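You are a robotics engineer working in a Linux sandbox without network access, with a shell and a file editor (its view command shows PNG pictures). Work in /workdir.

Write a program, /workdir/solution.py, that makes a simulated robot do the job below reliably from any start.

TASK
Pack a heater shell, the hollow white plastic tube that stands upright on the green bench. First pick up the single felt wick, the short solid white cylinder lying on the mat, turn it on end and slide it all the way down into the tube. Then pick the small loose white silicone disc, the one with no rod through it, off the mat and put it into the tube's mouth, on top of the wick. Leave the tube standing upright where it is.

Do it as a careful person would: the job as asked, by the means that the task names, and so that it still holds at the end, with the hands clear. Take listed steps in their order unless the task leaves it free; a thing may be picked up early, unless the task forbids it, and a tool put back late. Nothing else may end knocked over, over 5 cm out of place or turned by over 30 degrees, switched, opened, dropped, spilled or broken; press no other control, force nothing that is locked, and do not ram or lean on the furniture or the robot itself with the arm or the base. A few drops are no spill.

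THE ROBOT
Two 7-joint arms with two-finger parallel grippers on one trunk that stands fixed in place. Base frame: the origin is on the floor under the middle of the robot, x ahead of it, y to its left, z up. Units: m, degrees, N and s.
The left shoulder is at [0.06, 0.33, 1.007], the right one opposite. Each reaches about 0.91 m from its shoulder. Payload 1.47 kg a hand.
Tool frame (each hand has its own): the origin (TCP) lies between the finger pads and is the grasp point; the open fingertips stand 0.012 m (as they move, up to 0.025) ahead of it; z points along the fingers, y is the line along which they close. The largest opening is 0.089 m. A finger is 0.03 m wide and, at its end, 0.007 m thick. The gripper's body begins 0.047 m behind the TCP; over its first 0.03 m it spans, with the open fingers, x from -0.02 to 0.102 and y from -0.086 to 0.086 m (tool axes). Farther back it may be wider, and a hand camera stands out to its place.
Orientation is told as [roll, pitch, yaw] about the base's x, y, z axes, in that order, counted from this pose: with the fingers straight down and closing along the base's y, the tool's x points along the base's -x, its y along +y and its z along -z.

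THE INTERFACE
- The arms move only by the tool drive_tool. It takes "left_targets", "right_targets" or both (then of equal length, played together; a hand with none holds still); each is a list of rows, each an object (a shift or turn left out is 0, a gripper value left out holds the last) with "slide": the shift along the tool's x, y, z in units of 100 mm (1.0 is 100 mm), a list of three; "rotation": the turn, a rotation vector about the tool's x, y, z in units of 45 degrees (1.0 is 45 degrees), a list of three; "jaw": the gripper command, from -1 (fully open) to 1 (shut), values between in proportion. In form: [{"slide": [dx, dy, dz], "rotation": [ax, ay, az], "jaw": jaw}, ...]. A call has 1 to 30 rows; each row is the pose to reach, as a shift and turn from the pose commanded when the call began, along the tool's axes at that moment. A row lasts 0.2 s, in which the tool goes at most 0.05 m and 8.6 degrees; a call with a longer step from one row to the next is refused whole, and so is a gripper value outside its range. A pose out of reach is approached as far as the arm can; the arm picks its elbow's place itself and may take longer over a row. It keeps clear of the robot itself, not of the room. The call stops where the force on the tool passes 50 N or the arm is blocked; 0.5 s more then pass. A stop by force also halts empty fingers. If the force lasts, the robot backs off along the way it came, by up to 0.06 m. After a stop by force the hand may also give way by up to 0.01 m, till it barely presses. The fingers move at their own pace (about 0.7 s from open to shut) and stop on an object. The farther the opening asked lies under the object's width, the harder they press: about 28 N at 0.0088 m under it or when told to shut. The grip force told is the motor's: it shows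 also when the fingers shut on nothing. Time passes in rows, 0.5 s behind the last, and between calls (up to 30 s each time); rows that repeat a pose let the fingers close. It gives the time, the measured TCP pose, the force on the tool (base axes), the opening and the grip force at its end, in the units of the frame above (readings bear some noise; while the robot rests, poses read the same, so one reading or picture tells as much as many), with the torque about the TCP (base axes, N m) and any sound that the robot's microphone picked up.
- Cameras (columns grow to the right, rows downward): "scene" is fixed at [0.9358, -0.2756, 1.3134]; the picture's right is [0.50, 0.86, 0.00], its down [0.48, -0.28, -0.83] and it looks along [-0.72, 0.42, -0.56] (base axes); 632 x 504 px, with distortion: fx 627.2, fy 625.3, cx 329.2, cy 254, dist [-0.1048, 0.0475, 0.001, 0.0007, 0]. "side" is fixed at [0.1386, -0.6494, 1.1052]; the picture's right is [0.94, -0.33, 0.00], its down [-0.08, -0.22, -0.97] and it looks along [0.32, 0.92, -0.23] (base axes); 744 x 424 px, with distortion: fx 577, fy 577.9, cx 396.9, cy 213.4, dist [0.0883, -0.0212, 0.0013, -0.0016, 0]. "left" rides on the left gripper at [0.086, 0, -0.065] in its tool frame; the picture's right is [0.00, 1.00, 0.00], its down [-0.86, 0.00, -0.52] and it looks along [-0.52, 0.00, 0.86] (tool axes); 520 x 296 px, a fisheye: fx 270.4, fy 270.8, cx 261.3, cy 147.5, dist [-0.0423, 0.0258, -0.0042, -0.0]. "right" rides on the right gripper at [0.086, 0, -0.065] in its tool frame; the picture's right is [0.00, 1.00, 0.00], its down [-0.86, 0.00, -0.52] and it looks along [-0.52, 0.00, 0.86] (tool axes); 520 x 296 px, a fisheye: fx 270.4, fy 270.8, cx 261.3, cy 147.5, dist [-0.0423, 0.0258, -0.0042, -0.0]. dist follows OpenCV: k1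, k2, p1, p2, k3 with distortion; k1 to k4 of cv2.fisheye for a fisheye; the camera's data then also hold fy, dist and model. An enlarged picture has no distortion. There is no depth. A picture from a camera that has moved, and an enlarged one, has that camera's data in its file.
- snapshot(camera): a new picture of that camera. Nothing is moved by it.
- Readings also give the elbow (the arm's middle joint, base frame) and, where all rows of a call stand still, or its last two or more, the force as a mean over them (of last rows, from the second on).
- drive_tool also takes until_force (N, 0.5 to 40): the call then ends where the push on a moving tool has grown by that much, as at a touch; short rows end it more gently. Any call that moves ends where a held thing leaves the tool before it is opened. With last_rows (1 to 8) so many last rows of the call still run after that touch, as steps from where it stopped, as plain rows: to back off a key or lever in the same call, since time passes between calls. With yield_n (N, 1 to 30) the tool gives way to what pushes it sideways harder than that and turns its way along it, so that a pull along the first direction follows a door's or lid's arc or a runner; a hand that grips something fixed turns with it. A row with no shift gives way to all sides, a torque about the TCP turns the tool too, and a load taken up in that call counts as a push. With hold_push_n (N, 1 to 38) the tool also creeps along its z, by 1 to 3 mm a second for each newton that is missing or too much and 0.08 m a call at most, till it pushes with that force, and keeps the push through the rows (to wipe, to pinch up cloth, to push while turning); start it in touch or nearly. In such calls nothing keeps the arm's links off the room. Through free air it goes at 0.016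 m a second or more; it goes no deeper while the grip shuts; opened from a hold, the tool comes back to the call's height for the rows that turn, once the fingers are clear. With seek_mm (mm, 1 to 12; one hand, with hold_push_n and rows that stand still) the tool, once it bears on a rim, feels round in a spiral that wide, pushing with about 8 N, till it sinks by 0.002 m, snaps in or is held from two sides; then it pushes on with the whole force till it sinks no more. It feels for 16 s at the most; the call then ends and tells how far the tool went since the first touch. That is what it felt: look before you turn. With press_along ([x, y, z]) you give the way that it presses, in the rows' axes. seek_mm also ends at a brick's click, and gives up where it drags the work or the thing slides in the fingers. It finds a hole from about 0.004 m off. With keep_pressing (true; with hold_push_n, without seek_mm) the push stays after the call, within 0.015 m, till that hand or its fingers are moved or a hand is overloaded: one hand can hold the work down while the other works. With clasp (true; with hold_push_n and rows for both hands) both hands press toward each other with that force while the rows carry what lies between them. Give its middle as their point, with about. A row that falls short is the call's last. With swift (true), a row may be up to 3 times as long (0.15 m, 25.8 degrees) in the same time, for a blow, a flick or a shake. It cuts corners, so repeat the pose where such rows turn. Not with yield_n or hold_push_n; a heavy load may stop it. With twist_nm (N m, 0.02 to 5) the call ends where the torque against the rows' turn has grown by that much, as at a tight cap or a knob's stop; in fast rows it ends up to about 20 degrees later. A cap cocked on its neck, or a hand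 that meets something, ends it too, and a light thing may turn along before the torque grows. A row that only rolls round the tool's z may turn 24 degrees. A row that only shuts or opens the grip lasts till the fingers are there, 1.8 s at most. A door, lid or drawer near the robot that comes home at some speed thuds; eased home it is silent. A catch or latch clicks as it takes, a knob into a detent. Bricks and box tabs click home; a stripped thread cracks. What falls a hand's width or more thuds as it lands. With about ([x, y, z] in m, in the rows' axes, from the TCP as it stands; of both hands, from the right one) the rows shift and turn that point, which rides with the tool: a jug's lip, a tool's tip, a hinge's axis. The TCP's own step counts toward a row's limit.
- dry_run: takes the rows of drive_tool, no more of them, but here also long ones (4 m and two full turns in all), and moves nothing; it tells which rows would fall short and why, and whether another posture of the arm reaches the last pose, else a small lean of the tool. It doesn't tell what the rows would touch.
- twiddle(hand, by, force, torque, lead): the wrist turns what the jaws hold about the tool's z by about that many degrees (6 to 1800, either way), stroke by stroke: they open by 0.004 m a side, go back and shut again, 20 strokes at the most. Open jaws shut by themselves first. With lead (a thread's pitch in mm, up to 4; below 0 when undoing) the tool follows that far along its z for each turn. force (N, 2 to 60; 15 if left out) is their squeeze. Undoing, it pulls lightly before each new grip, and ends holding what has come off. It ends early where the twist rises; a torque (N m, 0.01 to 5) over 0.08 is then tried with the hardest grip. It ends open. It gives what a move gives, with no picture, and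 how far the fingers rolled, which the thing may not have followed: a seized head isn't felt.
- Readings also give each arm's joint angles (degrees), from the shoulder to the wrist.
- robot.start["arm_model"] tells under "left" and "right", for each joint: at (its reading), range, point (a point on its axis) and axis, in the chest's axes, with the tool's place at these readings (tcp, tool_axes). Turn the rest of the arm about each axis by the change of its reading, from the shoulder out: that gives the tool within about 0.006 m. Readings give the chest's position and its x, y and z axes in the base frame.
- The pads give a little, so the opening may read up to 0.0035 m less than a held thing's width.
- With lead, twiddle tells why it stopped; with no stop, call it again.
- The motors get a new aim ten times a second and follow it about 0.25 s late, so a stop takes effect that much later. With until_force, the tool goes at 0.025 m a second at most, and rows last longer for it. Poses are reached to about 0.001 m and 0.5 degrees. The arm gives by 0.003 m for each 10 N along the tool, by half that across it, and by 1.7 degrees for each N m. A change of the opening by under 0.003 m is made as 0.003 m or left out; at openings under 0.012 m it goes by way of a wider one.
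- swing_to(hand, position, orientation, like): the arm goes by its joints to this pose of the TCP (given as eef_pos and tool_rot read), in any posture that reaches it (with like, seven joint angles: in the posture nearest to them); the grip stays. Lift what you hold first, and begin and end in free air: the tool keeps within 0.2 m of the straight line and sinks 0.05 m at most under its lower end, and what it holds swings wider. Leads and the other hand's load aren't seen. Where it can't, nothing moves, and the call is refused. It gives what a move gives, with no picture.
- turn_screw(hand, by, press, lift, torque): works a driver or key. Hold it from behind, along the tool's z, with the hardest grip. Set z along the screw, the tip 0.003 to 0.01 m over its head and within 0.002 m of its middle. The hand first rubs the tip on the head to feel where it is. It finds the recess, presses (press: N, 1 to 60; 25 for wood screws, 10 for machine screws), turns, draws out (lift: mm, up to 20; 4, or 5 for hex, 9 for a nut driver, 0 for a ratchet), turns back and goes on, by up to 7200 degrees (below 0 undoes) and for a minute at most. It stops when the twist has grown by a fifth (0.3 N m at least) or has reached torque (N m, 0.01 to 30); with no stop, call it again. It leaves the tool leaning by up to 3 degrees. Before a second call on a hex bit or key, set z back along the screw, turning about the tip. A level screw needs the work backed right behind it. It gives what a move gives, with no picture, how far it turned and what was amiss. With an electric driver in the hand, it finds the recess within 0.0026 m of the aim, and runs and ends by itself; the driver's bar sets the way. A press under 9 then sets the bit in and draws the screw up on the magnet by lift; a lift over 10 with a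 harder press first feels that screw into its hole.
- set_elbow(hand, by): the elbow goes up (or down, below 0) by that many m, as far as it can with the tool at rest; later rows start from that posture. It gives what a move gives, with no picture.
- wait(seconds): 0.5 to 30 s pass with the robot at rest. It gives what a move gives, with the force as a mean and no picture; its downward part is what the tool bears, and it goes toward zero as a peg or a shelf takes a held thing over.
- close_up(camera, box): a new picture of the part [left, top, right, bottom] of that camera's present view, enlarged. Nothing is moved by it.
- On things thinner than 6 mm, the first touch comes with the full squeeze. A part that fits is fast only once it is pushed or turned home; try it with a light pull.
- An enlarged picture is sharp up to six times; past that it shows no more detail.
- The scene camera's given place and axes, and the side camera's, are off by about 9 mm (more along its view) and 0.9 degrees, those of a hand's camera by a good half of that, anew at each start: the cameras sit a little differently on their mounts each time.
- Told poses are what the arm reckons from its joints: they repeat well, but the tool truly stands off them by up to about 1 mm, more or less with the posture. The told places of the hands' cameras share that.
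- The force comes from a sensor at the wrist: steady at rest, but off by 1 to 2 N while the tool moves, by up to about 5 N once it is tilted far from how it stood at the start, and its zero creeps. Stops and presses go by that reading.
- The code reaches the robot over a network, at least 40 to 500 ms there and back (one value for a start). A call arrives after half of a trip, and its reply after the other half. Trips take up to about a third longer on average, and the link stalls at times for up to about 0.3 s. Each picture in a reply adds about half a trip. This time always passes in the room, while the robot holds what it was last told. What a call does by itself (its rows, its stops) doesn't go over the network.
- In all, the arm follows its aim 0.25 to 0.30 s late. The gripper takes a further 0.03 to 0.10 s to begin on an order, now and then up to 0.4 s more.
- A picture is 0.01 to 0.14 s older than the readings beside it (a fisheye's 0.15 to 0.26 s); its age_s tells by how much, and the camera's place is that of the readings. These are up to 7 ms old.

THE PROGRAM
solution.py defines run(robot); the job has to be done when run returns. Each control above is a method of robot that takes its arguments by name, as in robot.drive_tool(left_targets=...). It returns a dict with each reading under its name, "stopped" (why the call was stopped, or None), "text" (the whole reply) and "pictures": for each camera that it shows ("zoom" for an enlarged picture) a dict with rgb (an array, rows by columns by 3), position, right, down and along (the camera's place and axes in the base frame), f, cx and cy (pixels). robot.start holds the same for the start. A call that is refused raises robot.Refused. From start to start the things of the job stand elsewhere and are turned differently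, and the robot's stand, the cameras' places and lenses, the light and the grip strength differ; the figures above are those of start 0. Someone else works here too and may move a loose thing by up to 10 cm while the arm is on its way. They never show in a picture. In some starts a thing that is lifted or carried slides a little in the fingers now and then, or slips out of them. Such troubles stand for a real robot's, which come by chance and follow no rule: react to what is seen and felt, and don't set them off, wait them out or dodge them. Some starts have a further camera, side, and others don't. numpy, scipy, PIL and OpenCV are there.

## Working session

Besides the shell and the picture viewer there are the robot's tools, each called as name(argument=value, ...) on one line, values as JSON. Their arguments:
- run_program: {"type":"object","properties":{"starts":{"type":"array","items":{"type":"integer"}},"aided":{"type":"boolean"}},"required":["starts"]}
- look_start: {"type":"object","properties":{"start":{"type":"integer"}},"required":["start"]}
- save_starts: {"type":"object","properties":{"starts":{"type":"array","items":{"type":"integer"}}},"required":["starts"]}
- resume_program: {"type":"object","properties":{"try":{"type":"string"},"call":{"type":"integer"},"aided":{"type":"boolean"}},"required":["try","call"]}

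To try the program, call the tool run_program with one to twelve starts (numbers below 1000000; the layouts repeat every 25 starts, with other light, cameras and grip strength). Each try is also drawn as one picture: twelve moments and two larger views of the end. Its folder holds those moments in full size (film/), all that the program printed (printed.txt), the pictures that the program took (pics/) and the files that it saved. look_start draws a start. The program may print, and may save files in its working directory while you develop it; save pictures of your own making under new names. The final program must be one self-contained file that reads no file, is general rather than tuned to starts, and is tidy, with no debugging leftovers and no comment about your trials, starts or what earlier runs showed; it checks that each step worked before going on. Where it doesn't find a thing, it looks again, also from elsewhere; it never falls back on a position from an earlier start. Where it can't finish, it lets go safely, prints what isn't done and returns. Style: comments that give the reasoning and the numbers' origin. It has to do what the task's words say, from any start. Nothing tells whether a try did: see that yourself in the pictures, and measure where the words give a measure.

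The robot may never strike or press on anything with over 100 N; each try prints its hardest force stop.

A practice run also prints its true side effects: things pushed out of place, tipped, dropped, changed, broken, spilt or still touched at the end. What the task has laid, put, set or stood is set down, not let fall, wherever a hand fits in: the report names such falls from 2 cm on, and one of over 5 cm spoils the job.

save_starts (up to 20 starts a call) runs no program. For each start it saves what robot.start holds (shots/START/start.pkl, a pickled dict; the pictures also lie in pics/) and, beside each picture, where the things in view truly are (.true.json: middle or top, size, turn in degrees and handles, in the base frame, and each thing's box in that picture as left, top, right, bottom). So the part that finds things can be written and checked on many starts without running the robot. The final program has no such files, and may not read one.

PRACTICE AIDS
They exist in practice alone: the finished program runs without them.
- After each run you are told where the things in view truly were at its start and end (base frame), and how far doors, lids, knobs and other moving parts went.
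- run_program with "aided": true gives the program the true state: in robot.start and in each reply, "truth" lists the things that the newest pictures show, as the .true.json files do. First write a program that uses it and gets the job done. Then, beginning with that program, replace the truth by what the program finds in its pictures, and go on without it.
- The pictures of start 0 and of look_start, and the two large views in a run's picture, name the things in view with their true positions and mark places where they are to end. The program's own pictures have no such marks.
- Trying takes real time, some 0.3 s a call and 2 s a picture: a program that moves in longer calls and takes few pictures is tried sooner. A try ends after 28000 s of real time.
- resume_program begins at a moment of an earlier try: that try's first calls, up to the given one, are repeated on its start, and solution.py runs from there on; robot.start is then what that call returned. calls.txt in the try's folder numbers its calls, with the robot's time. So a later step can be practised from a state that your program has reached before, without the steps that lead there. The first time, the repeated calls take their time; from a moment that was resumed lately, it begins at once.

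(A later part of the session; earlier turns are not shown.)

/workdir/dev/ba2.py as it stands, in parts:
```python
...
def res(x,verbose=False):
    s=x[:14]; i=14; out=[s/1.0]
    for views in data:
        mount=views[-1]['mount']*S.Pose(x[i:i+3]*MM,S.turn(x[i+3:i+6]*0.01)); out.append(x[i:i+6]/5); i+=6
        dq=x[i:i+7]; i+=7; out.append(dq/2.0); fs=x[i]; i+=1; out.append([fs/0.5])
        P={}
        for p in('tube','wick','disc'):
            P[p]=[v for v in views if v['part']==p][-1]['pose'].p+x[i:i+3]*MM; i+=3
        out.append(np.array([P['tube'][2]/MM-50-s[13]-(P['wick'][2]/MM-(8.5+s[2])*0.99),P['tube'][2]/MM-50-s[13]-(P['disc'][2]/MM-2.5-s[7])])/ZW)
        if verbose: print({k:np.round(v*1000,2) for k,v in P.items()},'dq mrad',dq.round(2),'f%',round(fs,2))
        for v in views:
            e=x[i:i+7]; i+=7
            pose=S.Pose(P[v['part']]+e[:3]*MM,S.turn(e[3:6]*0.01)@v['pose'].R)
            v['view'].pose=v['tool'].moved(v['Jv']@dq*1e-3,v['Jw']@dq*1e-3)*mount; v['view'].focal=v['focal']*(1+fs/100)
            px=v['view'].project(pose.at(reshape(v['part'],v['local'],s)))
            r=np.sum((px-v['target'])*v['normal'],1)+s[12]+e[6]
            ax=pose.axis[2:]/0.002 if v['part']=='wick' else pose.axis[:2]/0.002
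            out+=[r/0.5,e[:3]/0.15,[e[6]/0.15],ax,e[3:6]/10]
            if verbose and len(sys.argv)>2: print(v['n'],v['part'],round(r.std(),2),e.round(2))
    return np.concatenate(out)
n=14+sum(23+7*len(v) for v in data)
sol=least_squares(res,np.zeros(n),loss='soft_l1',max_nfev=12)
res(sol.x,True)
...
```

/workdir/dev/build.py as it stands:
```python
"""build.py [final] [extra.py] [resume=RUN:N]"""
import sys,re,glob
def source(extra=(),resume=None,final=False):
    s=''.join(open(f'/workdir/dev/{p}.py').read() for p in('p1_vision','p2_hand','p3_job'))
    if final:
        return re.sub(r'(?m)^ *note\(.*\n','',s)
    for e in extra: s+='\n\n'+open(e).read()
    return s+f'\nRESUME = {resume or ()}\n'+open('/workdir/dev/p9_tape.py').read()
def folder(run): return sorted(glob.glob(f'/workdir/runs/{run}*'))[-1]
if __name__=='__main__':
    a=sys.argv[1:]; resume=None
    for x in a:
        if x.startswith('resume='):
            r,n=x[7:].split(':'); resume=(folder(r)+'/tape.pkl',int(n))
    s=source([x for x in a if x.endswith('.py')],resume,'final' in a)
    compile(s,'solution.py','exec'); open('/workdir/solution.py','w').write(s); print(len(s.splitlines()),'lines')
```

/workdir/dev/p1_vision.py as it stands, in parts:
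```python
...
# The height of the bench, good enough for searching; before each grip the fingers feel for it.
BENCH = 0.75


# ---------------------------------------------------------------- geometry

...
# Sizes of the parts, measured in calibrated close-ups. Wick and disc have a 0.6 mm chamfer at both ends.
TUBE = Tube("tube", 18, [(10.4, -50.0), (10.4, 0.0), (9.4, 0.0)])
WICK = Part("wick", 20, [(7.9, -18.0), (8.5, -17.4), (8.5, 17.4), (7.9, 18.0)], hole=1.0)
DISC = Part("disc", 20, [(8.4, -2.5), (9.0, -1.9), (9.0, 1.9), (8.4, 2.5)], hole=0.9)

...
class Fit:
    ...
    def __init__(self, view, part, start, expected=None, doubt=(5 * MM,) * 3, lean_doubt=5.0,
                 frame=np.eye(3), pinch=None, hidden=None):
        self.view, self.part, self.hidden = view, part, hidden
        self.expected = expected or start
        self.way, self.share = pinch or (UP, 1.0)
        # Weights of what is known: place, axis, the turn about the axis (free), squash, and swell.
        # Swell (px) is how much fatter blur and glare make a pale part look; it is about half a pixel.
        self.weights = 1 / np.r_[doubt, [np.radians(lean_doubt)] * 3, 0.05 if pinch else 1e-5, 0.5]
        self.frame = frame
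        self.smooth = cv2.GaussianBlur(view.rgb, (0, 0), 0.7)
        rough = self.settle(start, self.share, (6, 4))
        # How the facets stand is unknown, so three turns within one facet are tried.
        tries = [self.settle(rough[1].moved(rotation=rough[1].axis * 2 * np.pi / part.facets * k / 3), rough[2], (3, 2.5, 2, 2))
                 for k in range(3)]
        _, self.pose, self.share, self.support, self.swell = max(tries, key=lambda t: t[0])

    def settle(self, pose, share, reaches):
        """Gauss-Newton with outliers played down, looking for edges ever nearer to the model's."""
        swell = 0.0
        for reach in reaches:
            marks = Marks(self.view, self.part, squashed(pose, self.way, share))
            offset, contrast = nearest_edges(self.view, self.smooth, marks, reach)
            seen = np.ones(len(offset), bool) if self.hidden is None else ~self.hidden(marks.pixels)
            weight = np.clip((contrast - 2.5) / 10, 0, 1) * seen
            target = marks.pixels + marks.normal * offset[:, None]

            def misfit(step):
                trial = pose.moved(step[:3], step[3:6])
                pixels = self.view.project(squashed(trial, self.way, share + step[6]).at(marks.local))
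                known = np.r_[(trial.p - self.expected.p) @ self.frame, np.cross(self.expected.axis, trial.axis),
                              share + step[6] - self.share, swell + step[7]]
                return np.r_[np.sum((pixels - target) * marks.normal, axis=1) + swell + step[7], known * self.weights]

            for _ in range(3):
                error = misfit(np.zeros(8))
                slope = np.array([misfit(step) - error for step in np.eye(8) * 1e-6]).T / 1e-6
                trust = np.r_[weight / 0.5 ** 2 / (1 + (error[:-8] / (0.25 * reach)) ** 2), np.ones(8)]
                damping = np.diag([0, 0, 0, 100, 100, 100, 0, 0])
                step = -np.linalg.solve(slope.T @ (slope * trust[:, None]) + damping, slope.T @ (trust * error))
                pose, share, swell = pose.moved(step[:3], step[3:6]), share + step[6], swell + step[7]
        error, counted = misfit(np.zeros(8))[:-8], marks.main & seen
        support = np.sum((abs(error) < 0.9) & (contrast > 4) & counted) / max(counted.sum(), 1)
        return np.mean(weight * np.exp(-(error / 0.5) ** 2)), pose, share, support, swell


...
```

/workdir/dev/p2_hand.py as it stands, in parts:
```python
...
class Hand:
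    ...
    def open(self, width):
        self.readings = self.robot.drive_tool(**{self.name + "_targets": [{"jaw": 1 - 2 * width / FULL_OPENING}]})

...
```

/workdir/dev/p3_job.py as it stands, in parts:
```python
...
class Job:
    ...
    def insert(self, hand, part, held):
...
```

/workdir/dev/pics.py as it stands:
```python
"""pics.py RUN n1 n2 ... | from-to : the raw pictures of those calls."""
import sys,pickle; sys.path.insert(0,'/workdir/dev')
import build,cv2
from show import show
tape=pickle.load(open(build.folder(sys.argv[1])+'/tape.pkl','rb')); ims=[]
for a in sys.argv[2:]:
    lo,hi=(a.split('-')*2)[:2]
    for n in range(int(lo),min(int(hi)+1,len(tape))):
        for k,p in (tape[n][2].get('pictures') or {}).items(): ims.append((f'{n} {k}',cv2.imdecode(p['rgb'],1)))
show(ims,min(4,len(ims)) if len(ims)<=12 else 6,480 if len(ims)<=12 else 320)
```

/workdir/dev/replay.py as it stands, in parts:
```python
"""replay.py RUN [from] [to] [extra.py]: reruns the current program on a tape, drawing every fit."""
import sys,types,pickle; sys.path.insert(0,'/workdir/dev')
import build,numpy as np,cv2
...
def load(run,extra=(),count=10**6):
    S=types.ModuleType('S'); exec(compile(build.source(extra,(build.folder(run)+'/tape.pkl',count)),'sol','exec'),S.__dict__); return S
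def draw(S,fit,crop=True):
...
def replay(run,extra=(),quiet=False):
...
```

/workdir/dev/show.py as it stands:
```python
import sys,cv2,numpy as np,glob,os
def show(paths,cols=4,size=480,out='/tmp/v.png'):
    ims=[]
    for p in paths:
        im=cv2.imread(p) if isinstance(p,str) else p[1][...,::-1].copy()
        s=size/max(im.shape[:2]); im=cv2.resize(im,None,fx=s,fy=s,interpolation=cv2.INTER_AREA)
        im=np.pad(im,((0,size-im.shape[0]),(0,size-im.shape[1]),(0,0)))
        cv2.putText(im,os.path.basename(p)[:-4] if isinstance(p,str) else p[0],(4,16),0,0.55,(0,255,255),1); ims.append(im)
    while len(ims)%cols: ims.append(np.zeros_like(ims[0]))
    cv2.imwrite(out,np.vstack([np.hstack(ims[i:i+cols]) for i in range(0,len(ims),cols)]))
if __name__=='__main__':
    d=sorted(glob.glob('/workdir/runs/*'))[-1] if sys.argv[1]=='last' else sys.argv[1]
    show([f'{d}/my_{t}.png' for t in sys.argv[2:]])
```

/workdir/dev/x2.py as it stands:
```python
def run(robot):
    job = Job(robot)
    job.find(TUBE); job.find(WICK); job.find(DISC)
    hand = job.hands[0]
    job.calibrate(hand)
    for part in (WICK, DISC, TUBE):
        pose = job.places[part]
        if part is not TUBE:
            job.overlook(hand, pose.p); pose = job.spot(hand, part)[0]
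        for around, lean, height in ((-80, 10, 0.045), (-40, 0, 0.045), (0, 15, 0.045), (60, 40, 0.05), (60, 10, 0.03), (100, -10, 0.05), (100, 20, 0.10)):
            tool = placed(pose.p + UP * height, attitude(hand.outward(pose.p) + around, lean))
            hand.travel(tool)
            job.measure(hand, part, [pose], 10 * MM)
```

```bash
cd /workdir; python3 - <<'E'
s=open('dev/ba2.py').read()
s=s.replace("out+=[r/0.5,","out+=[np.arcsinh(r/0.4)*0.4/0.8,")
s=s[:s.index('sol=least')]+'''x=np.zeros(n)
for it in range(4):
    e=res(x); J=np.array([(res(x+d)-e)/1e-4 for d in np.eye(n)*1e-4]).T
    x=x-np.linalg.lstsq(J,e,rcond=None)[0]; print(0.5*np.sum(res(x)**2))
res(x,True)
print({k:round(float(v),3) for k,v in zip(names,x[:14])})
print('sd',np.sqrt(np.diag(np.linalg.inv(J.T@J)))[:14].round(3))
'''
open('dev/ba2.py','w').write(s)
E
(OMP_NUM_THREADS=1 python3 dev/ba2.py 10 v > /tmp/a.txt & OMP_NUM_THREADS=1 python3 dev/ba2.py 0.05 > /tmp/b.txt; wait); cat /tmp/a.txt /tmp/b.txt
```

```text
5978.899491580449
7606.715413070179
11041.992643328063
12601.226500701128
{'tube': array([577.55,  85.88, 800.47]), 'wick': array([476.04,  47.98, 732.25]), 'disc': array([458.62, -72.55, 697.5 ])} dq mrad [-0.48  2.18  6.35  2.4  -6.38 -1.12  0.16] f% 1.0
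16 tube 8.42 [-0.07  0.09 -0.02  1.38 -1.17  5.96 -0.01]
19 tube 0.92 [ 0.29 -0.19 -0.26 -1.51 -0.12 -2.34 -0.18]
22 tube 5.75 [ 0.55  0.25  0.12  0.69  0.21 -4.41  0.02]
25 tube 9.69 [ 0.59 -0.05  0.01  0.3   0.35  0.18 -0.05]
28 tube 1.09 [-1.32  0.64  0.27 -0.56 -0.52 -2.86 -0.07]
32 wick 3.09 [-0.13  1.57  0.04  1.11 -0.13 -2.06  0.03]
35 wick 79.42 [ -0.31  -0.43  -0.05 -12.91  15.37  -2.69  -0.05]
38 wick 96.33 [ 0.1  -0.   -0.08  1.11 -1.18  2.4  -0.  ]
41 wick 69.51 [ 1.200e-01 -1.300e-01 -2.000e-02  2.000e-02 -1.800e-01  2.031e+01
 -1.000e-02]
44 wick 35.61 [ 0.18 -0.03 -0.   -2.56  3.55 -2.8   0.  ]
47 wick 48.73 [ 0.64 -0.39  0.15 -1.2   0.17  4.26  0.01]
50 wick 52.96 [-0.46 -0.37 -0.08  2.16 -4.68 -1.11  0.02]
53 wick 4.58 [-0.15 -0.21  0.04  3.55 -3.46 -0.37  0.04]
57 disc 14.18 [-0.96  0.46  0.12  1.39 -2.25  2.71  0.49]
60 disc 148.51 [ 0.05 -0.03 -0.04  0.55 -0.81 -0.42  0.  ]
63 disc 185.37 [ 0.04 -0.02 -0.04  0.61 -1.7  -0.34  0.  ]
66 disc 117.14 [ 0.07  0.02 -0.04 -0.13 -0.27 -0.04  0.  ]
69 disc 54.82 [ 0.37  0.54 -0.07 -0.67  0.34  1.93 -0.06]
72 disc 94.26 [ 0.05  0.06 -0.05  1.46  0.28 -0.4  -0.  ]
75 disc 122.12 [-0.22 -0.16 -0.04  1.73  1.39 -5.82 -0.02]
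78 disc 3.22 [ 0.6  -0.88  0.14 -1.62 -1.59 14.51 -0.35]
82 tube 16.74 [-0.62 -0.53  0.05 -0.69 -0.19 -7.31  0.14]
85 tube 18.69 [-0.07  0.29  0.15  0.38 -1.32 -1.31  0.05]
88 tube 1.15 [ 0.64 -0.64 -0.19 -0.54 -0.76 -2.02 -0.04]
91 tube 2.2 [-0.78 -0.57  0.1   6.77 -3.47 -1.41 -0.11]
94 tube 1.41 [ 0.06 -0.18  0.35  0.91 -0.47 -1.41 -0.09]
97 tube 2.47 [ 0.09  0.73 -0.39  1.64  0.05 -2.7   0.13]
100 tube 1.05 [ 0.64  0.14 -0.18  0.73  0.08 -2.39 -0.23]
{'tube': array([615.75,  50.39, 798.96]), 'wick': array([513.27,   8.24, 711.03]), 'disc': array([566.48, -70.56, 681.55])} dq mrad [-0.06  0.23 -0.22 -0.34 -0.29 -2.19  0.18] f% -2.33
17 tube 4.11 [ 0.38  0.06 -0.15  0.49 -1.03  6.55 -0.1 ]
20 tube 1.68 [-0.38 -0.56  0.15 -0.03 -0.49 -4.95 -0.  ]
23 tube 0.46 [ 0.21 -0.32  0.05  0.37  0.14 -0.39 -0.03]
26 tube 0.32 [ 0.32 -0.56  0.2   0.59 -0.39 -0.65 -0.01]
29 tube 6.59 [-0.12  0.44  0.   -0.22 -1.55  4.25 -0.03]
33 wick 28.38 [-0.35  0.13  0.01  0.6   0.51  2.46  0.03]
36 wick 116.32 [  0.04  -0.07  -0.02  15.01 -13.36   0.47   0.02]
39 wick 135.62 [ 6.000e-02 -1.000e-02 -4.000e-02  1.140e+00 -6.500e-01 -1.443e+01
  0.000e+00]
42 wick 88.33 [ 0.09 -0.02 -0.03  0.26 -0.31  0.19  0.  ]
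45 wick 22.07 [-0.34  0.12 -0.03 -5.53  5.5   0.09 -0.01]
51 wick 104.5 [ 0.05  0.1  -0.04 -2.98  0.25 -8.78 -0.01]
54 wick 12.11 [ 0.46 -0.25  0.15 -8.72  8.17 -0.4   0.04]
58 disc 34.12 [-0.05 -0.07  0.    1.78  0.43 -1.17  0.02]
61 disc 206.06 [ 0.1   0.04 -0.03 -0.29 -0.6  -0.23 -0.01]
64 disc 253.45 [  0.31   0.7   -0.04  -0.37  -1.45 -27.27   0.06]
67 disc 161.89 [-0.03  0.47 -0.11  0.52 -0.06 -1.06 -0.04]
70 disc 54.69 [ 0.09 -0.08  0.    0.2  -0.25 -0.43  0.01]
73 disc 140.22 [ 0.07  0.03 -0.03  1.43 -0.28 -0.09  0.  ]
76 disc 167.41 [ 0.22  0.16 -0.03  2.18  1.    4.32 -0.02]
79 disc 7.63 [-0.71 -1.24  0.22 -1.54 -1.37  0.27  0.11]
83 tube 6.77 [-0.61  0.29  0.17 -0.38 -0.22  4.75 -0.12]
86 tube 0.62 [ 0.21 -0.33 -0.08 -0.06 -0.9  -0.33  0.13]
89 tube 0.46 [ 0.19 -0.04  0.08  0.42 -0.72 -0.25  0.11]
92 tube 2.44 [ 0.31  0.11  0.04 -0.4  -1.18 -1.01  0.01]
95 tube 0.45 [ 0.12 -0.3   0.33  0.73 -0.18 -0.4   0.08]
98 tube 0.68 [-0.2   0.24 -0.34  0.86  0.41 -0.35  0.07]
101 tube 0.43 [-0.42  0.97 -0.43  0.6   0.25 -0.22  0.02]
{'t_out': 0.344, 't_in': 0.505, 'w_r': 0.619, 'w_h': 1.343, 'w_cr': -2.376, 'w_ch': 0.307, 'd_r': 2.945, 'd_h': -0.635, 'd_cr': 0.0, 'd_ch': 1.822, 'w_hole': -2.553, 'd_hole': 0.43, 'swell': 1.264, 't_len': 2.199}
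sd [0.054 0.046 0.078 0.109 0.269 0.24  0.083 0.522 1.    0.536 0.514 0.086
 0.303 0.158]
5561.606028943554
6461.436821907413
8423.750798860452
9135.084953435942
{'tube': array([577.11,  85.99, 800.5 ]), 'wick': array([473.61,  50.26, 754.5 ]), 'disc': array([454.79, -67.49, 731.25])} dq mrad [-0.48  1.82  6.29  0.27 -4.91  1.68 -0.16] f% 0.16
{'tube': array([615.04,  49.23, 798.76]), 'wick': array([509.76,  12.52, 752.77]), 'disc': array([560.  , -65.55, 729.48])} dq mrad [-0.07  2.34 -0.2  -0.7  -1.81  0.1   0.09] f% -2.14
{'t_out': 0.542, 't_in': 0.298, 'w_r': -0.407, 'w_h': 0.736, 'w_cr': -0.931, 'w_ch': -0.597, 'd_r': 1.769, 'd_h': -17.82, 'd_cr': -0.0, 'd_ch': -14.099, 'w_hole': -0.561, 'd_hole': 0.094, 'swell': -0.271, 't_len': 3.91}
sd [0.053 0.041 0.062 0.076 0.129 0.149 0.071 0.493 1.    0.534 0.11  0.107
 0.283 0.142]
```

```bash
cd /workdir; sed -i 's|np.arcsinh(r/0.4)\*0.4/0.8,|r/0.8,|' dev/ba2.py
(OMP_NUM_THREADS=1 python3 dev/ba2.py 10 v > /tmp/a.txt & OMP_NUM_THREADS=1 python3 dev/ba2.py 0.05 > /tmp/b.txt; wait); cat /tmp/a.txt /tmp/b.txt
```

```text
498.4117950484383
466.538173754441
466.39935605071986
466.32958942204215
{'tube': array([579.37,  84.6 , 800.92]), 'wick': array([473.43,  49.16, 759.48]), 'disc': array([453.44, -65.1 , 753.57])} dq mrad [-0.07 -0.08 -0.36 -0.31 -0.34  1.9   0.  ] f% -0.11
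16 tube 0.25 [ 0.07  0.11  0.07  0.91 -1.21  0.99 -0.05]
19 tube 0.18 [-0.08 -0.05  0.04 -0.27 -0.44  0.59 -0.09]
22 tube 0.36 [ 0.16  0.   -0.15  0.08  0.39  0.51 -0.18]
25 tube 0.3 [-0.15  0.06 -0.19  0.26  0.27  1.17 -0.2 ]
28 tube 0.16 [ 0.18  0.04  0.08 -0.55 -0.54 -0.27 -0.09]
32 wick 0.28 [ 0.24  0.05 -0.03 -5.78  6.56  0.75 -0.09]
35 wick 0.33 [-0.02  0.08 -0.14  0.9   0.6   0.66  0.13]
38 wick 0.2 [-0.15 -0.04  0.18 -0.72  0.64  0.77  0.19]
41 wick 0.3 [ 0.01  0.    0.08  3.09 -2.79  0.65 -0.04]
44 wick 0.14 [ 0.01 -0.12 -0.    2.82 -2.79  0.83 -0.02]
47 wick 0.18 [-0.05 -0.07 -0.03 -0.73 -0.21  0.98  0.  ]
50 wick 0.37 [-0.01  0.18 -0.15 -1.58 -0.96  0.49  0.11]
53 wick 0.19 [-0.03 -0.09  0.1   0.29 -0.12  0.8   0.07]
57 disc 0.11 [ 0.22  0.17 -0.02  1.38 -2.22  0.63 -0.08]
60 disc 0.15 [ 0.03  0.08 -0.    0.52 -0.82  0.01 -0.08]
63 disc 0.18 [-0.04  0.    0.09  0.61 -1.7   0.27  0.03]
66 disc 0.19 [-0.03 -0.16  0.01 -0.11 -0.26  0.4  -0.08]
69 disc 0.16 [ 0.03 -0.13  0.02 -0.6   0.31  0.95 -0.05]
72 disc 0.17 [-0.04  0.09 -0.07  1.48  0.31  0.37 -0.06]
75 disc 0.27 [-0.04 -0.   -0.02  1.68  1.45  1.28  0.09]
78 disc 0.24 [-0.14 -0.05 -0.01 -1.76 -1.37  0.87  0.04]
82 tube 0.23 [ 0.05  0.06 -0.05 -0.35 -0.45  0.65 -0.03]
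85 tube 0.25 [-0.18 -0.12 -0.08  0.18 -0.66  0.35 -0.08]
88 tube 0.21 [-0.04 -0.    0.16  0.36 -0.24  0.79  0.03]
91 tube 0.17 [ 0.03 -0.03  0.07  6.81 -3.39  0.85  0.05]
94 tube 0.42 [-0.14  0.03 -0.01  0.57  0.34  0.61 -0.17]
97 tube 0.37 [ 0.08 -0.09 -0.17  0.21  1.03  0.79 -0.02]
100 tube 0.23 [ 0.02 -0.    0.24  0.15  0.45  0.84 -0.08]
{'tube': array([614.8 ,  49.7 , 801.28]), 'wick': array([508.75,  14.17, 759.59]), 'disc': array([555.55, -62.17, 753.82])} dq mrad [-0.02 -1.28  0.4   0.38 -0.4   1.12  0.07] f% -0.26
17 tube 0.31 [ 0.07  0.02  0.1   0.66 -0.91  0.32 -0.01]
20 tube 0.25 [-0.15  0.03  0.02 -0.01 -0.23 -0.07 -0.  ]
23 tube 0.44 [ 0.05 -0.04 -0.23  0.22  0.18  1.49 -0.08]
26 tube 0.21 [-0.09  0.   -0.15  0.34 -0.16  0.49 -0.01]
29 tube 0.15 [ 0.01  0.08  0.12 -0.29 -1.52 -0.82  0.04]
33 wick 0.28 [ 0.11  0.06  0.02 -7.5   8.42 -0.08  0.04]
36 wick 0.36 [-0.01  0.04 -0.11  0.51  0.69 -0.04  0.22]
39 wick 0.31 [-0.   -0.01 -0.19 -0.8   0.82 -0.03  0.12]
42 wick 0.23 [ 0.    0.04  0.14 -1.93  2.05 -0.1   0.09]
45 wick 0.18 [ 0.   -0.06 -0.04  1.75 -1.69  0.03 -0.01]
51 wick 0.31 [ 0.07 -0.03  0.08 -1.43 -1.27 -0.    0.1 ]
54 wick 0.21 [-0.17 -0.04  0.11  0.29 -0.47  0.    0.15]
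58 disc 0.18 [ 0.24  0.21 -0.02  1.76  0.45  0.78 -0.05]
61 disc 0.16 [-0.07 -0.13  0.03 -0.32 -0.6  -0.3   0.03]
64 disc 0.18 [-0.08  0.06  0.08 -0.18 -1.48 -0.09 -0.  ]
67 disc 0.2 [-0.05 -0.23 -0.01  0.5  -0.07  0.11 -0.11]
70 disc 0.12 [ 0.   -0.17  0.01  0.17 -0.25 -0.15 -0.05]
73 disc 0.21 [-0.05  0.01 -0.03  1.44 -0.28 -0.12  0.02]
76 disc 0.19 [-0.08  0.17 -0.05  2.12  0.96 -0.36  0.14]
79 disc 0.25 [ 0.09  0.09 -0.   -1.53 -1.37  0.42  0.12]
83 tube 0.3 [-0.04 -0.17 -0.12 -0.41 -0.26  0.45  0.01]
86 tube 0.33 [ 0.02  0.21  0.03 -0.23 -0.63  0.72  0.01]
89 tube 0.33 [ 0.    0.16 -0.1   0.06 -0.38  0.53 -0.02]
92 tube 0.13 [-0.25 -0.17  0.1  -0.26 -1.17 -0.02  0.08]
95 tube 0.39 [ 0.06 -0.18  0.01  0.37 -0.1   0.9  -0.04]
98 tube 0.41 [ 0.19 -0.08  0.07  0.57  0.32  0.53 -0.02]
101 tube 0.23 [0.14 0.14 0.15 0.13 0.09 0.24 0.02]
{'t_out': 0.02, 't_in': 0.044, 'w_r': 0.035, 'w_h': -0.126, 'w_cr': -0.065, 'w_ch': -0.03, 'd_r': -0.261, 'd_h': 0.18, 'd_cr': 0.0, 'd_ch': 0.051, 'w_hole': 0.016, 'd_hole': 0.096, 'swell': 0.481, 't_len': -0.73}
sd [0.029 0.02  0.024 0.037 0.022 0.019 0.024 0.027 1.    0.031 0.032 0.016
 0.12  0.098]
509.19794513534055
479.4326294482298
479.2968841097355
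479.23358551568947
{'tube': array([579.26,  84.5 , 800.68]), 'wick': array([473.37,  49.11, 759.56]), 'disc': array([453.36, -65.09, 753.75])} dq mrad [-0.08 -0.04 -0.32 -0.26 -0.43  2.16 -0.  ] f% -0.21
{'tube': array([614.71,  49.52, 800.75]), 'wick': array([508.7 ,  14.08, 759.59]), 'disc': array([555.5 , -62.22, 753.81])} dq mrad [-0.02 -0.69  0.31  0.22 -0.52  1.34  0.08] f% -0.38
{'t_out': 0.058, 't_in': 0.077, 'w_r': 0.047, 'w_h': -0.101, 'w_cr': -0.065, 'w_ch': -0.029, 'd_r': -0.248, 'd_h': 0.17, 'd_cr': 0.0, 'd_ch': 0.04, 'w_hole': 0.018, 'd_hole': 0.097, 'swell': 0.474, 't_len': -0.417}
sd [0.028 0.019 0.023 0.035 0.022 0.019 0.024 0.027 1.    0.03  0.032 0.016
 0.119 0.073]
```

```bash
cd /workdir; python3 - <<'E'
s=open('dev/p1_vision.py').read()
s=s.replace('[(10.4, -50.0), (10.4, 0.0), (9.4, 0.0)]','[(10.5, -49.7), (10.5, 0.0), (9.5, 0.0)]')
s=s.replace('[(7.9, -18.0), (8.5, -17.4), (8.5, 17.4), (7.9, 18.0)], hole=1.0','[(8.05, -18.0), (8.6, -17.45), (8.6, 17.45), (8.05, 18.0)], hole=1.0')
s=s.replace('[(8.4, -2.5), (9.0, -1.9), (9.0, 1.9), (8.4, 2.5)], hole=0.9','[(8.2, -2.7), (8.8, -2.05), (8.8, 2.05), (8.2, 2.7)], hole=1.0')
s=s.replace('0.05 if pinch else 1e-5, 0.5]','0.05 if pinch else 1e-5, 0.2]')
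s=s.replace('swell = 0.0\n','swell = SWELL\n').replace('swell + step[7]]\n                return','swell + step[7] - SWELL]\n                return')
s=s.replace('BENCH = 0.75\n','BENCH = 0.75\n# Blur and glare make a pale part look about this many pixels fatter on each side.\nSWELL = 0.45\n')
open('dev/p1_vision.py','w').write(s)
E
python3 dev/replay.py 010_start19 40 200 dev/x2.py; for r in 009_start0 009_start3; do python3 dev/replay.py $r | grep -v settle; done
```

```text
[2] measure tube [489.79, -13.8, 807.91] [0.08, 0.01, 1.0] 0.17
[3] measure tube [838.43, -69.89, 795.64] [0.02, 0.1, 1.0] 0.28
[4] measure tube [614.65, 49.66, 803.03] [-0.01, -0.01, 1.0] 0.98
[6] measure wick [508.35, 13.44, 759.42] [-0.75, 0.66, 0.07] 0.97
[8] measure disc [556.04, -64.07, 754.66] [-0.02, 0.0, 1.0] 0.99
[17] measure tube [613.53, 53.05, 806.38] [0.01, 0.0, 1.0] 1.0
[20] measure tube [617.62, 52.69, 800.24] [0.0, 0.0, 1.0] 0.99
[23] measure tube [614.92, 49.42, 799.49] [-0.0, 0.0, 1.0] 1.0
[26] measure tube [614.99, 49.65, 799.45] [0.0, 0.0, 1.0] 1.0
[29] measure tube [615.27, 49.92, 799.97] [0.01, 0.0, 1.0] 0.99
[29] calibrated 5 [3.99, -1.02, 5.94] [0.24, -0.11, 0.11] [615.03, 49.71, 800.12] 1.19
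[33] measure wick [508.91, 14.37, 757.92] [-0.71, 0.7, -0.01] 1.0
[36] measure wick [508.99, 14.31, 758.47] [-0.71, 0.7, -0.01] 1.0
[39] measure wick [508.84, 14.3, 758.19] [-0.71, 0.7, -0.01] 1.0
[42] measure wick [508.45, 13.76, 756.98] [-0.71, 0.7, 0.01] 0.88
[45] measure wick [509.01, 14.11, 758.7] [-0.71, 0.7, -0.0] 1.0
[48] measure wick [508.7, 14.05, 758.68] [-0.71, 0.7, 0.01] 0.9
[51] measure wick [508.71, 14.42, 758.93] [-0.71, 0.7, 0.01] 0.95
[54] measure wick [508.86, 14.17, 758.36] [-0.71, 0.7, 0.01] 1.0
[58] measure disc [556.02, -61.69, 752.03] [-0.04, 0.07, 1.0] 1.0
[61] measure disc [555.62, -62.14, 752.88] [-0.0, 0.0, 1.0] 1.0
[64] measure disc [555.54, -61.86, 752.85] [-0.0, -0.0, 1.0] 1.0
[67] measure disc [555.46, -62.17, 752.62] [-0.0, -0.0, 1.0] 0.97
[70] measure disc [555.75, -62.08, 753.24] [-0.01, 0.01, 1.0] 1.0
[73] measure disc [555.54, -61.95, 752.9] [0.0, -0.0, 1.0] 0.99
[76] measure disc [555.41, -61.79, 752.79] [0.0, 0.0, 1.0] 0.99
[79] measure disc [555.81, -62.0, 752.13] [0.0, -0.01, 1.0] 0.99
[83] measure tube [614.91, 49.73, 799.78] [0.0, -0.0, 1.0] 0.99
[86] measure tube [614.87, 50.09, 800.01] [0.01, -0.0, 1.0] 0.98
[89] measure tube [614.87, 50.03, 800.0] [0.0, 0.0, 1.0] 1.0
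[92] measure tube [614.7, 49.71, 800.46] [0.01, 0.0, 1.0] 0.98
[95] measure tube [614.93, 49.63, 800.18] [0.0, 0.01, 1.0] 1.0
[98] measure tube [615.1, 49.6, 799.96] [-0.0, 0.01, 1.0] 1.0
[101] measure tube [615.08, 49.85, 799.9] [-0.0, 0.0, 1.0] 1.0
[2] measure tube [460.63, 21.15, 806.36] [0.03, 0.11, 0.99] 0.23
[3] measure tube [589.58, 83.5, 791.31] [-0.02, -0.01, 1.0] 0.98
[5] measure wick [482.96, 47.78, 747.92] [-0.71, 0.7, 0.01] 1.0
[14] measure tube [573.84, 86.16, 793.05] [0.01, 0.01, 1.0] 1.0
[17] measure tube [578.02, 90.39, 798.92] [0.01, -0.0, 1.0] 0.98
[20] measure tube [579.46, 85.22, 799.53] [-0.0, 0.0, 1.0] 0.99
[23] measure tube [579.5, 85.22, 799.17] [0.0, 0.0, 1.0] 1.0
[26] measure tube [579.61, 85.75, 799.38] [0.04, 0.05, 1.0] 1.0
[26] calibrated 5 [3.57, 1.16, -8.5] [0.83, 0.22, -0.64] [579.67, 85.24, 800.27] 4.77
[30] measure wick [474.95, 50.59, 758.6] [-0.72, 0.7, -0.01] 0.97
[30] grip right [-44.33, -10.0] [42.25, 45.12]
[34] measure wick [473.75, 49.48, 759.02] [-0.72, 0.7, -0.02] 1.0
[37] floor -0.32 [0.0, -0.1, 0.3]
[40] measure wick [473.42, 49.25, 759.06] [0.72, -0.7, 0.02] 0.87
TAPE DIVERGES at 44 wait close_up
[2] measure tube [510.46, 14.86, 809.0] [-0.01, -0.04, 1.0] 0.27
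[4] measure tube [513.35, 80.68, 793.16] [0.12, -0.11, 0.99] 0.25
[5] measure tube [683.69, 255.52, 797.28] [0.06, 0.05, 1.0] 0.18
[6] measure tube [686.7, 234.69, 788.51] [0.05, 0.06, 1.0] 0.29
[15] measure tube [551.48, 42.27, 799.09] [-0.0, 0.0, 1.0] 0.17
[16] measure tube [656.48, 87.58, 794.44] [-0.0, -0.01, 1.0] 0.58
[23] measure tube [655.13, 87.53, 795.14] [0.01, -0.01, 1.0] 0.98
[25] measure wick [548.77, 52.39, 754.43] [-0.71, 0.71, -0.01] 0.55
[26] measure wick [584.8, 401.38, 758.17] [0.74, 0.67, 0.04] 0.21
[30] measure wick [549.58, 52.07, 754.07] [-0.7, 0.71, -0.02] 1.0
[34] measure tube [654.58, 86.69, 795.01] [0.01, 0.0, 1.0] 1.0
[37] measure tube [654.58, 82.43, 800.06] [0.0, -0.0, 1.0] 1.0
[40] measure tube [650.55, 84.87, 799.31] [-0.0, 0.0, 1.0] 1.0
[43] measure tube [650.89, 85.39, 799.27] [0.01, -0.0, 1.0] 1.0
[43] calibrated 4 [-1.37, 5.51, -2.93] [0.03, 0.18, 0.03] [650.81, 85.05, 799.79] 1.1
[47] measure wick [544.74, 49.71, 757.36] [-0.7, 0.71, -0.0] 0.96
[47] grip right [-45.31, -10.0] [46.49, 47.31]
[51] measure wick [544.84, 49.57, 758.55] [-0.7, 0.71, -0.01] 1.0
[54] floor 0.08 [0.4, 0.1, 0.8]
[57] measure wick [544.83, 49.95, 758.22] [0.7, -0.71, 0.01] 0.93
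[59] at grip [0.17, -0.5, 0.1]
[60] gripped 14.4 3.5
[61] in hand [0.24, -0.2, -0.11] [0.08, 0.36, 0.48] 0.86 0.84 0.84 0.37
[66] in hand [-0.8, -0.13, -0.15] [0.13, 0.63, 0.72] 1.0 0.84 0.84 0.31
[67] rim [-0.02, 1.39, -1.6] 0.95 miss [0.49, -102.5, 35.01]
[71] in hand [0.01, -0.02, -0.01] [0.0, 0.06, 0.02] 0.98 0.84 0.84 0.34
[72] rim [-0.04, 0.06, 0.0] 0.37 miss [0.19, -0.02, 29.33]
TAPE DIVERGES at 75 drive_tool close_up
```

```bash
cd /workdir; cat > /tmp/t.py <<'E'
import sys; sys.path.insert(0,'/workdir/dev')
import replay as RP, io, contextlib
from show import show
ims=[]
for run,ex,ns in (('010_start19',['dev/x2.py'],(42,48,51)),('009_start3',[],(16,25,57,61,67,72))):
    with contextlib.redirect_stdout(io.StringIO()): S,fits=RP.replay(run,ex,True)
    for n,f in fits:
        if n in ns: ims.append((f'{run} {n} {f.support:.2f}',RP.draw(S,f)))
show(ims,3,600)
E
python3 /tmp/t.py
```

```text
(no output)
```

View /tmp/v.png

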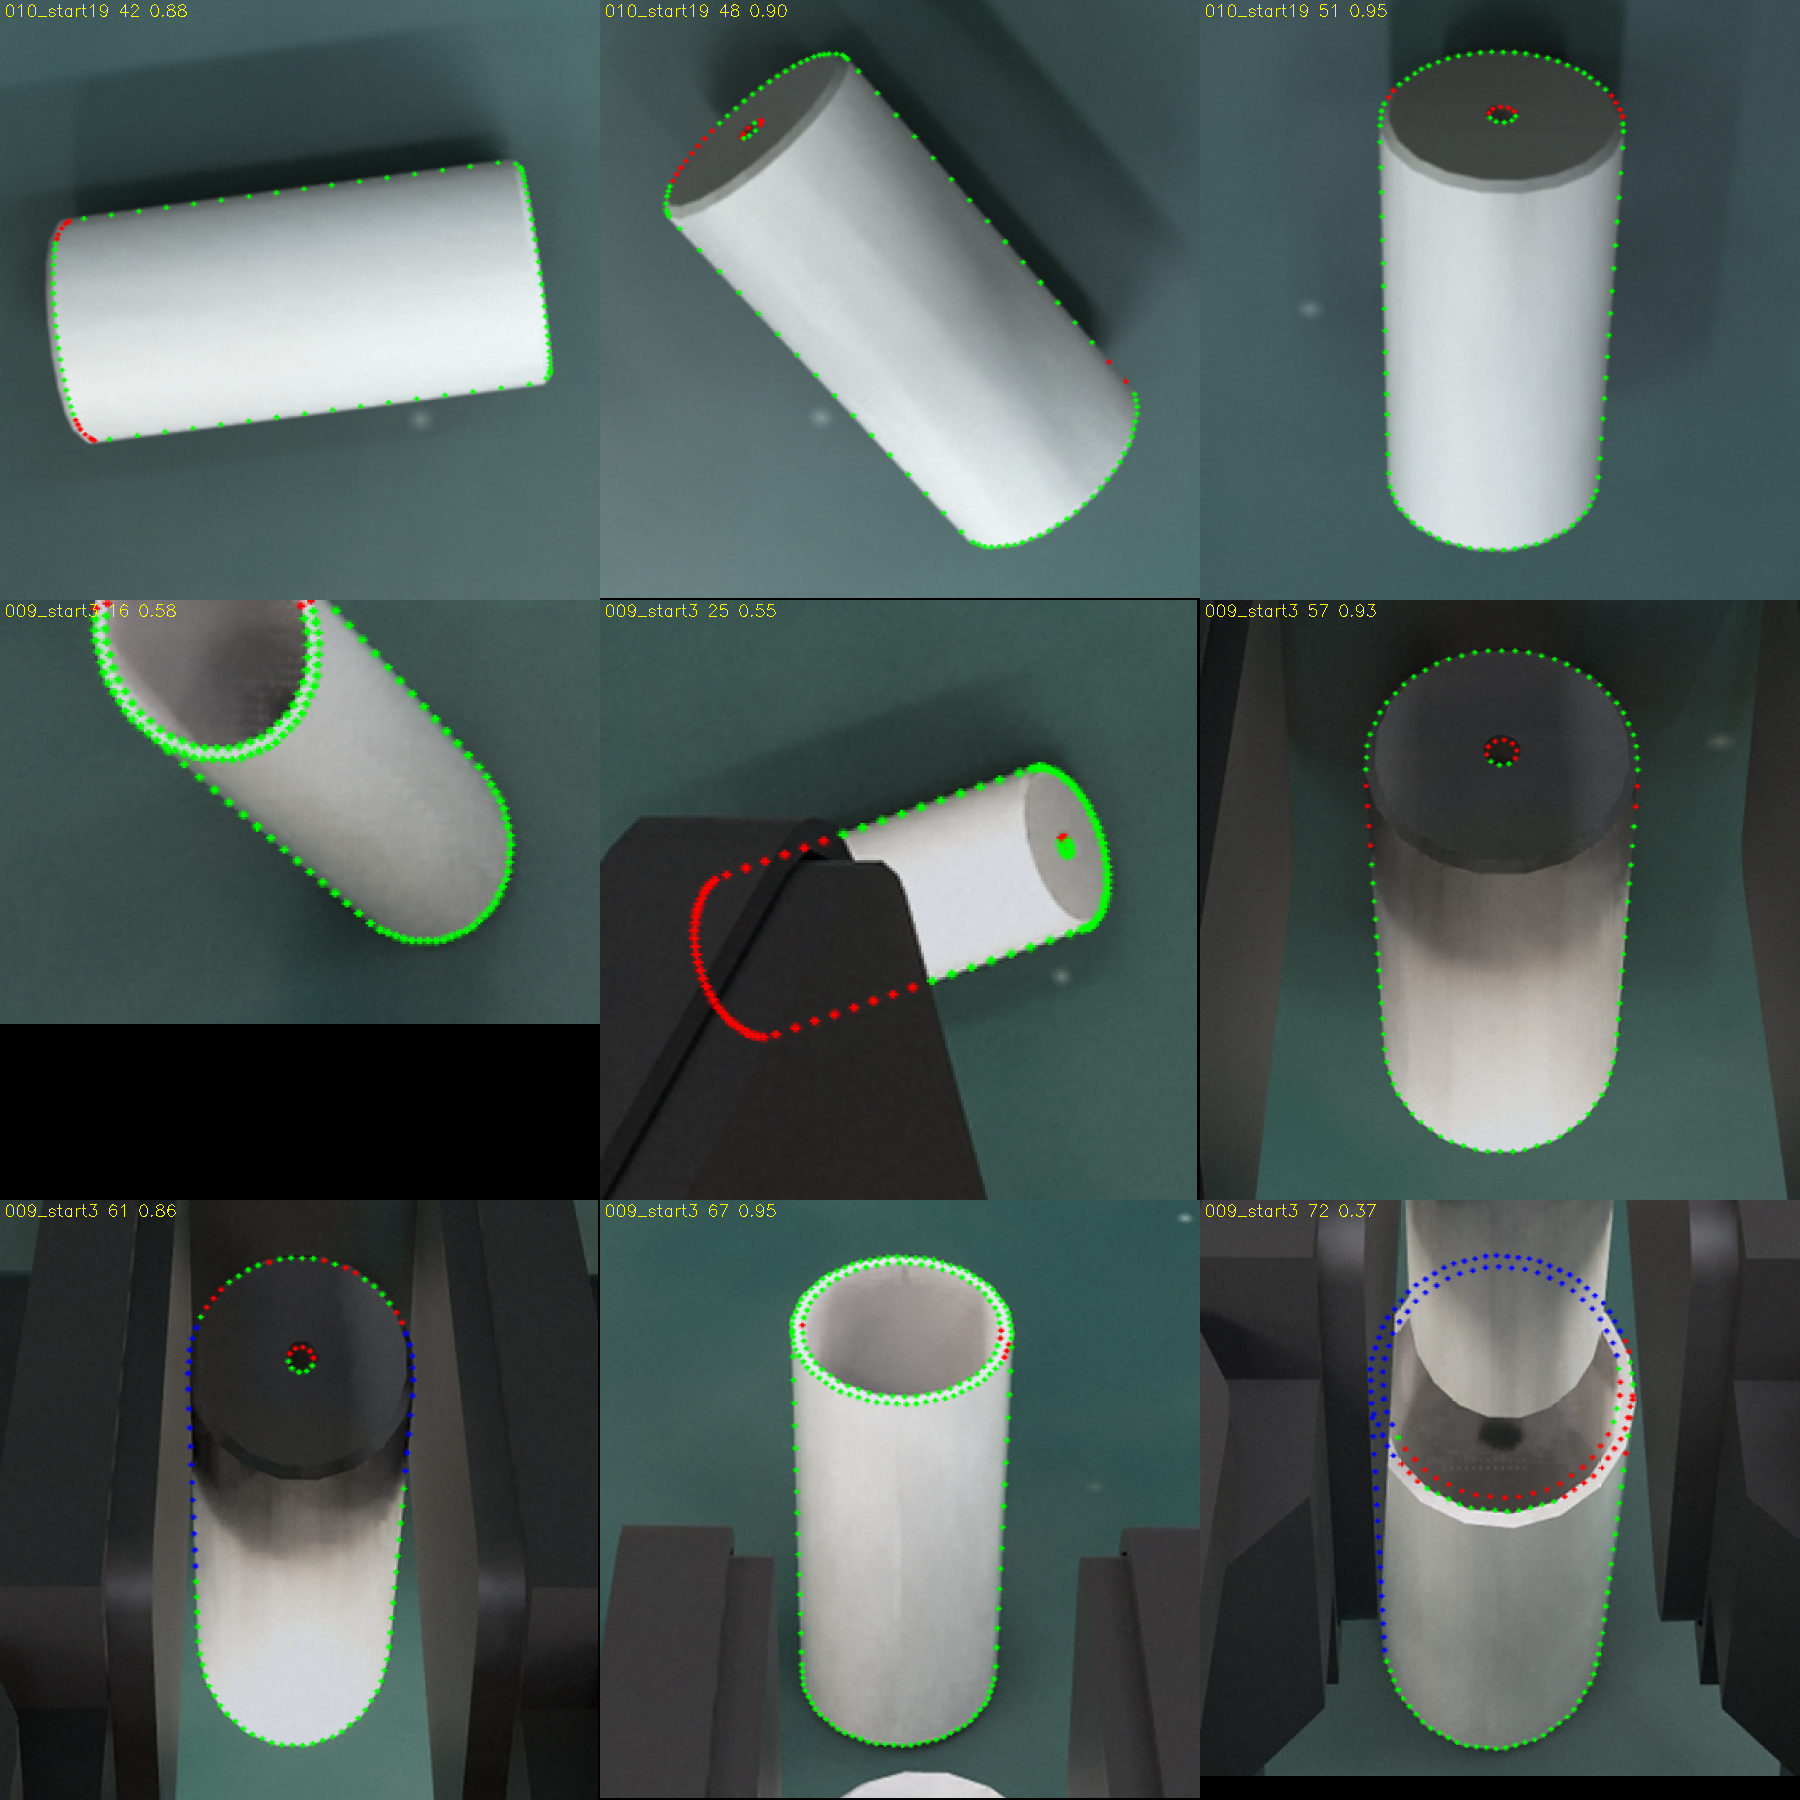

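```bash
cd /workdir; python3 - <<'E'
import pickle
t=pickle.load(open('runs/009_start3/tape.pkl','rb'))
print([(n,c[0][:4]) for n,c in enumerate(t) if n>60 and c[0] in('close_up','snapshot')])
E
grep -v settle runs/009_start3/printed.txt | tail -32
```

```text
[(61, 'clos'), (66, 'clos'), (67, 'clos'), (71, 'clos'), (72, 'clos'), (75, 'clos'), (76, 'clos'), (79, 'clos'), (80, 'clos'), (84, 'clos'), (85, 'snap'), (87, 'clos'), (92, 'clos'), (95, 'clos'), (96, 'snap'), (97, 'clos'), (100, 'snap'), (101, 'clos'), (104, 'snap'), (105, 'clos'), (109, 'clos'), (115, 'clos'), (121, 'clos'), (125, 'clos'), (126, 'clos'), (132, 'clos'), (133, 'clos'), (136, 'clos'), (137, 'clos'), (140, 'clos'), (141, 'clos'), (144, 'clos'), (145, 'snap'), (147, 'clos'), (152, 'clos'), (155, 'clos')]
[57] measure wick [545.27, 49.43, 758.61] [0.7, -0.71, 0.02] 0.93
[59] at grip [-0.28, 0.02, 0.1]
[60] gripped 14.4 3.5
[61] in hand [0.11, -0.13, 0.26] [0.1, 0.25, 0.56] 0.88 0.86 0.85 -1.19
[66] in hand [-0.85, -0.09, 0.23] [0.11, 0.61, 0.6] 1.0 0.86 0.85 -1.06
[67] rim [-0.04, 1.18, -1.85] 0.92 miss [0.51, -102.53, 35.38]
[71] in hand [-0.02, -0.02, -0.01] [0.0, 0.07, 0.02] 0.97 0.86 0.85 -1.02
[72] rim [-0.06, -1.23, 1.71] 0.96 miss [0.22, 1.22, 28.03]
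[75] in hand [0.02, 0.0, 0.0] [-0.0, -0.02, -0.01] 0.97 0.86 0.85 -1.01
[76] rim [-0.06, 0.13, 0.11] 0.93 miss [-0.27, -0.2, 21.61]
[79] in hand [0.02, 0.0, -0.0] [-0.0, -0.01, -0.0] 0.97 0.86 0.85 -1.01
[80] rim [0.0, 0.05, -0.1] 0.92 miss [-0.27, -0.24, 21.69]
[83] inserted 23.57 False [-0.57, -0.04, -23.61] [0.5, 0.3, -0.5] [-19.4, 76.1, 58.4, 83.8, 41.5, 37.0, -124.6]
[97] measure disc [357.89, 225.22, 752.53] [-0.02, 0.08, 1.0] 0.12
[101] measure disc [681.2, -236.18, 751.99] [-0.02, 0.04, 1.0] 1.0
[105] measure disc [681.94, -236.24, 751.47] [-0.02, 0.03, 1.0] 1.0
[105] grip right [10.0, 20.0] [0.0, 268.99]
[109] measure disc [681.52, -236.23, 750.59] [-0.0, -0.01, 1.0] 0.99
[112] floor 0.08 [0.3, 0.3, 0.3]
[115] measure disc [680.88, -236.35, 750.34] [0.01, -0.0, 1.0] 1.0
[119] at grip [-0.18, 0.31, 0.3]
[120] gripped 17.3 6.6
[121] in hand [0.33, -0.07, -1.12] [0.07, 1.07, 0.03] 1.0 0.99 0.96 -0.94
[125] in hand [0.39, -0.08, -1.12] [-0.03, 1.02, -0.01] 1.0 0.99 0.96 -0.96
[126] rim [-0.45, -0.57, 0.28] 0.98 miss [-49.34, -33.2, 15.21]
[132] in hand [0.11, -0.02, -0.02] [0.02, -0.14, 0.01] 0.96 0.99 0.96 -1.03
[133] rim [0.14, -0.02, 0.5] 0.3 miss [-0.1, -0.06, 13.83]
[136] in hand [-0.02, -0.0, -0.0] [0.05, 0.1, 0.02] 0.94 0.99 0.96 -0.97
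[137] rim [0.14, -0.02, -0.0] 0.37 miss [0.2, 0.17, 6.63]
[140] in hand [0.05, 0.0, -0.0] [-0.06, -0.17, -0.02] 0.92 0.99 0.96 -1.01
[141] rim [-0.62, -0.13, -1.15] 0.3 miss [0.8, 0.16, 7.73]
[143] inserted 3.92 True [0.2, 0.36, -0.87] [0.5, -0.1, 0.3] [31.3, 45.8, 5.1, 79.7, -6.3, 35.5, 3.7]
```

```bash
cd /workdir; python3 dev/pics.py 009_start3 76 84 87 92 95 126 133 137 144 147 152 155
```

```text
(no output)
```

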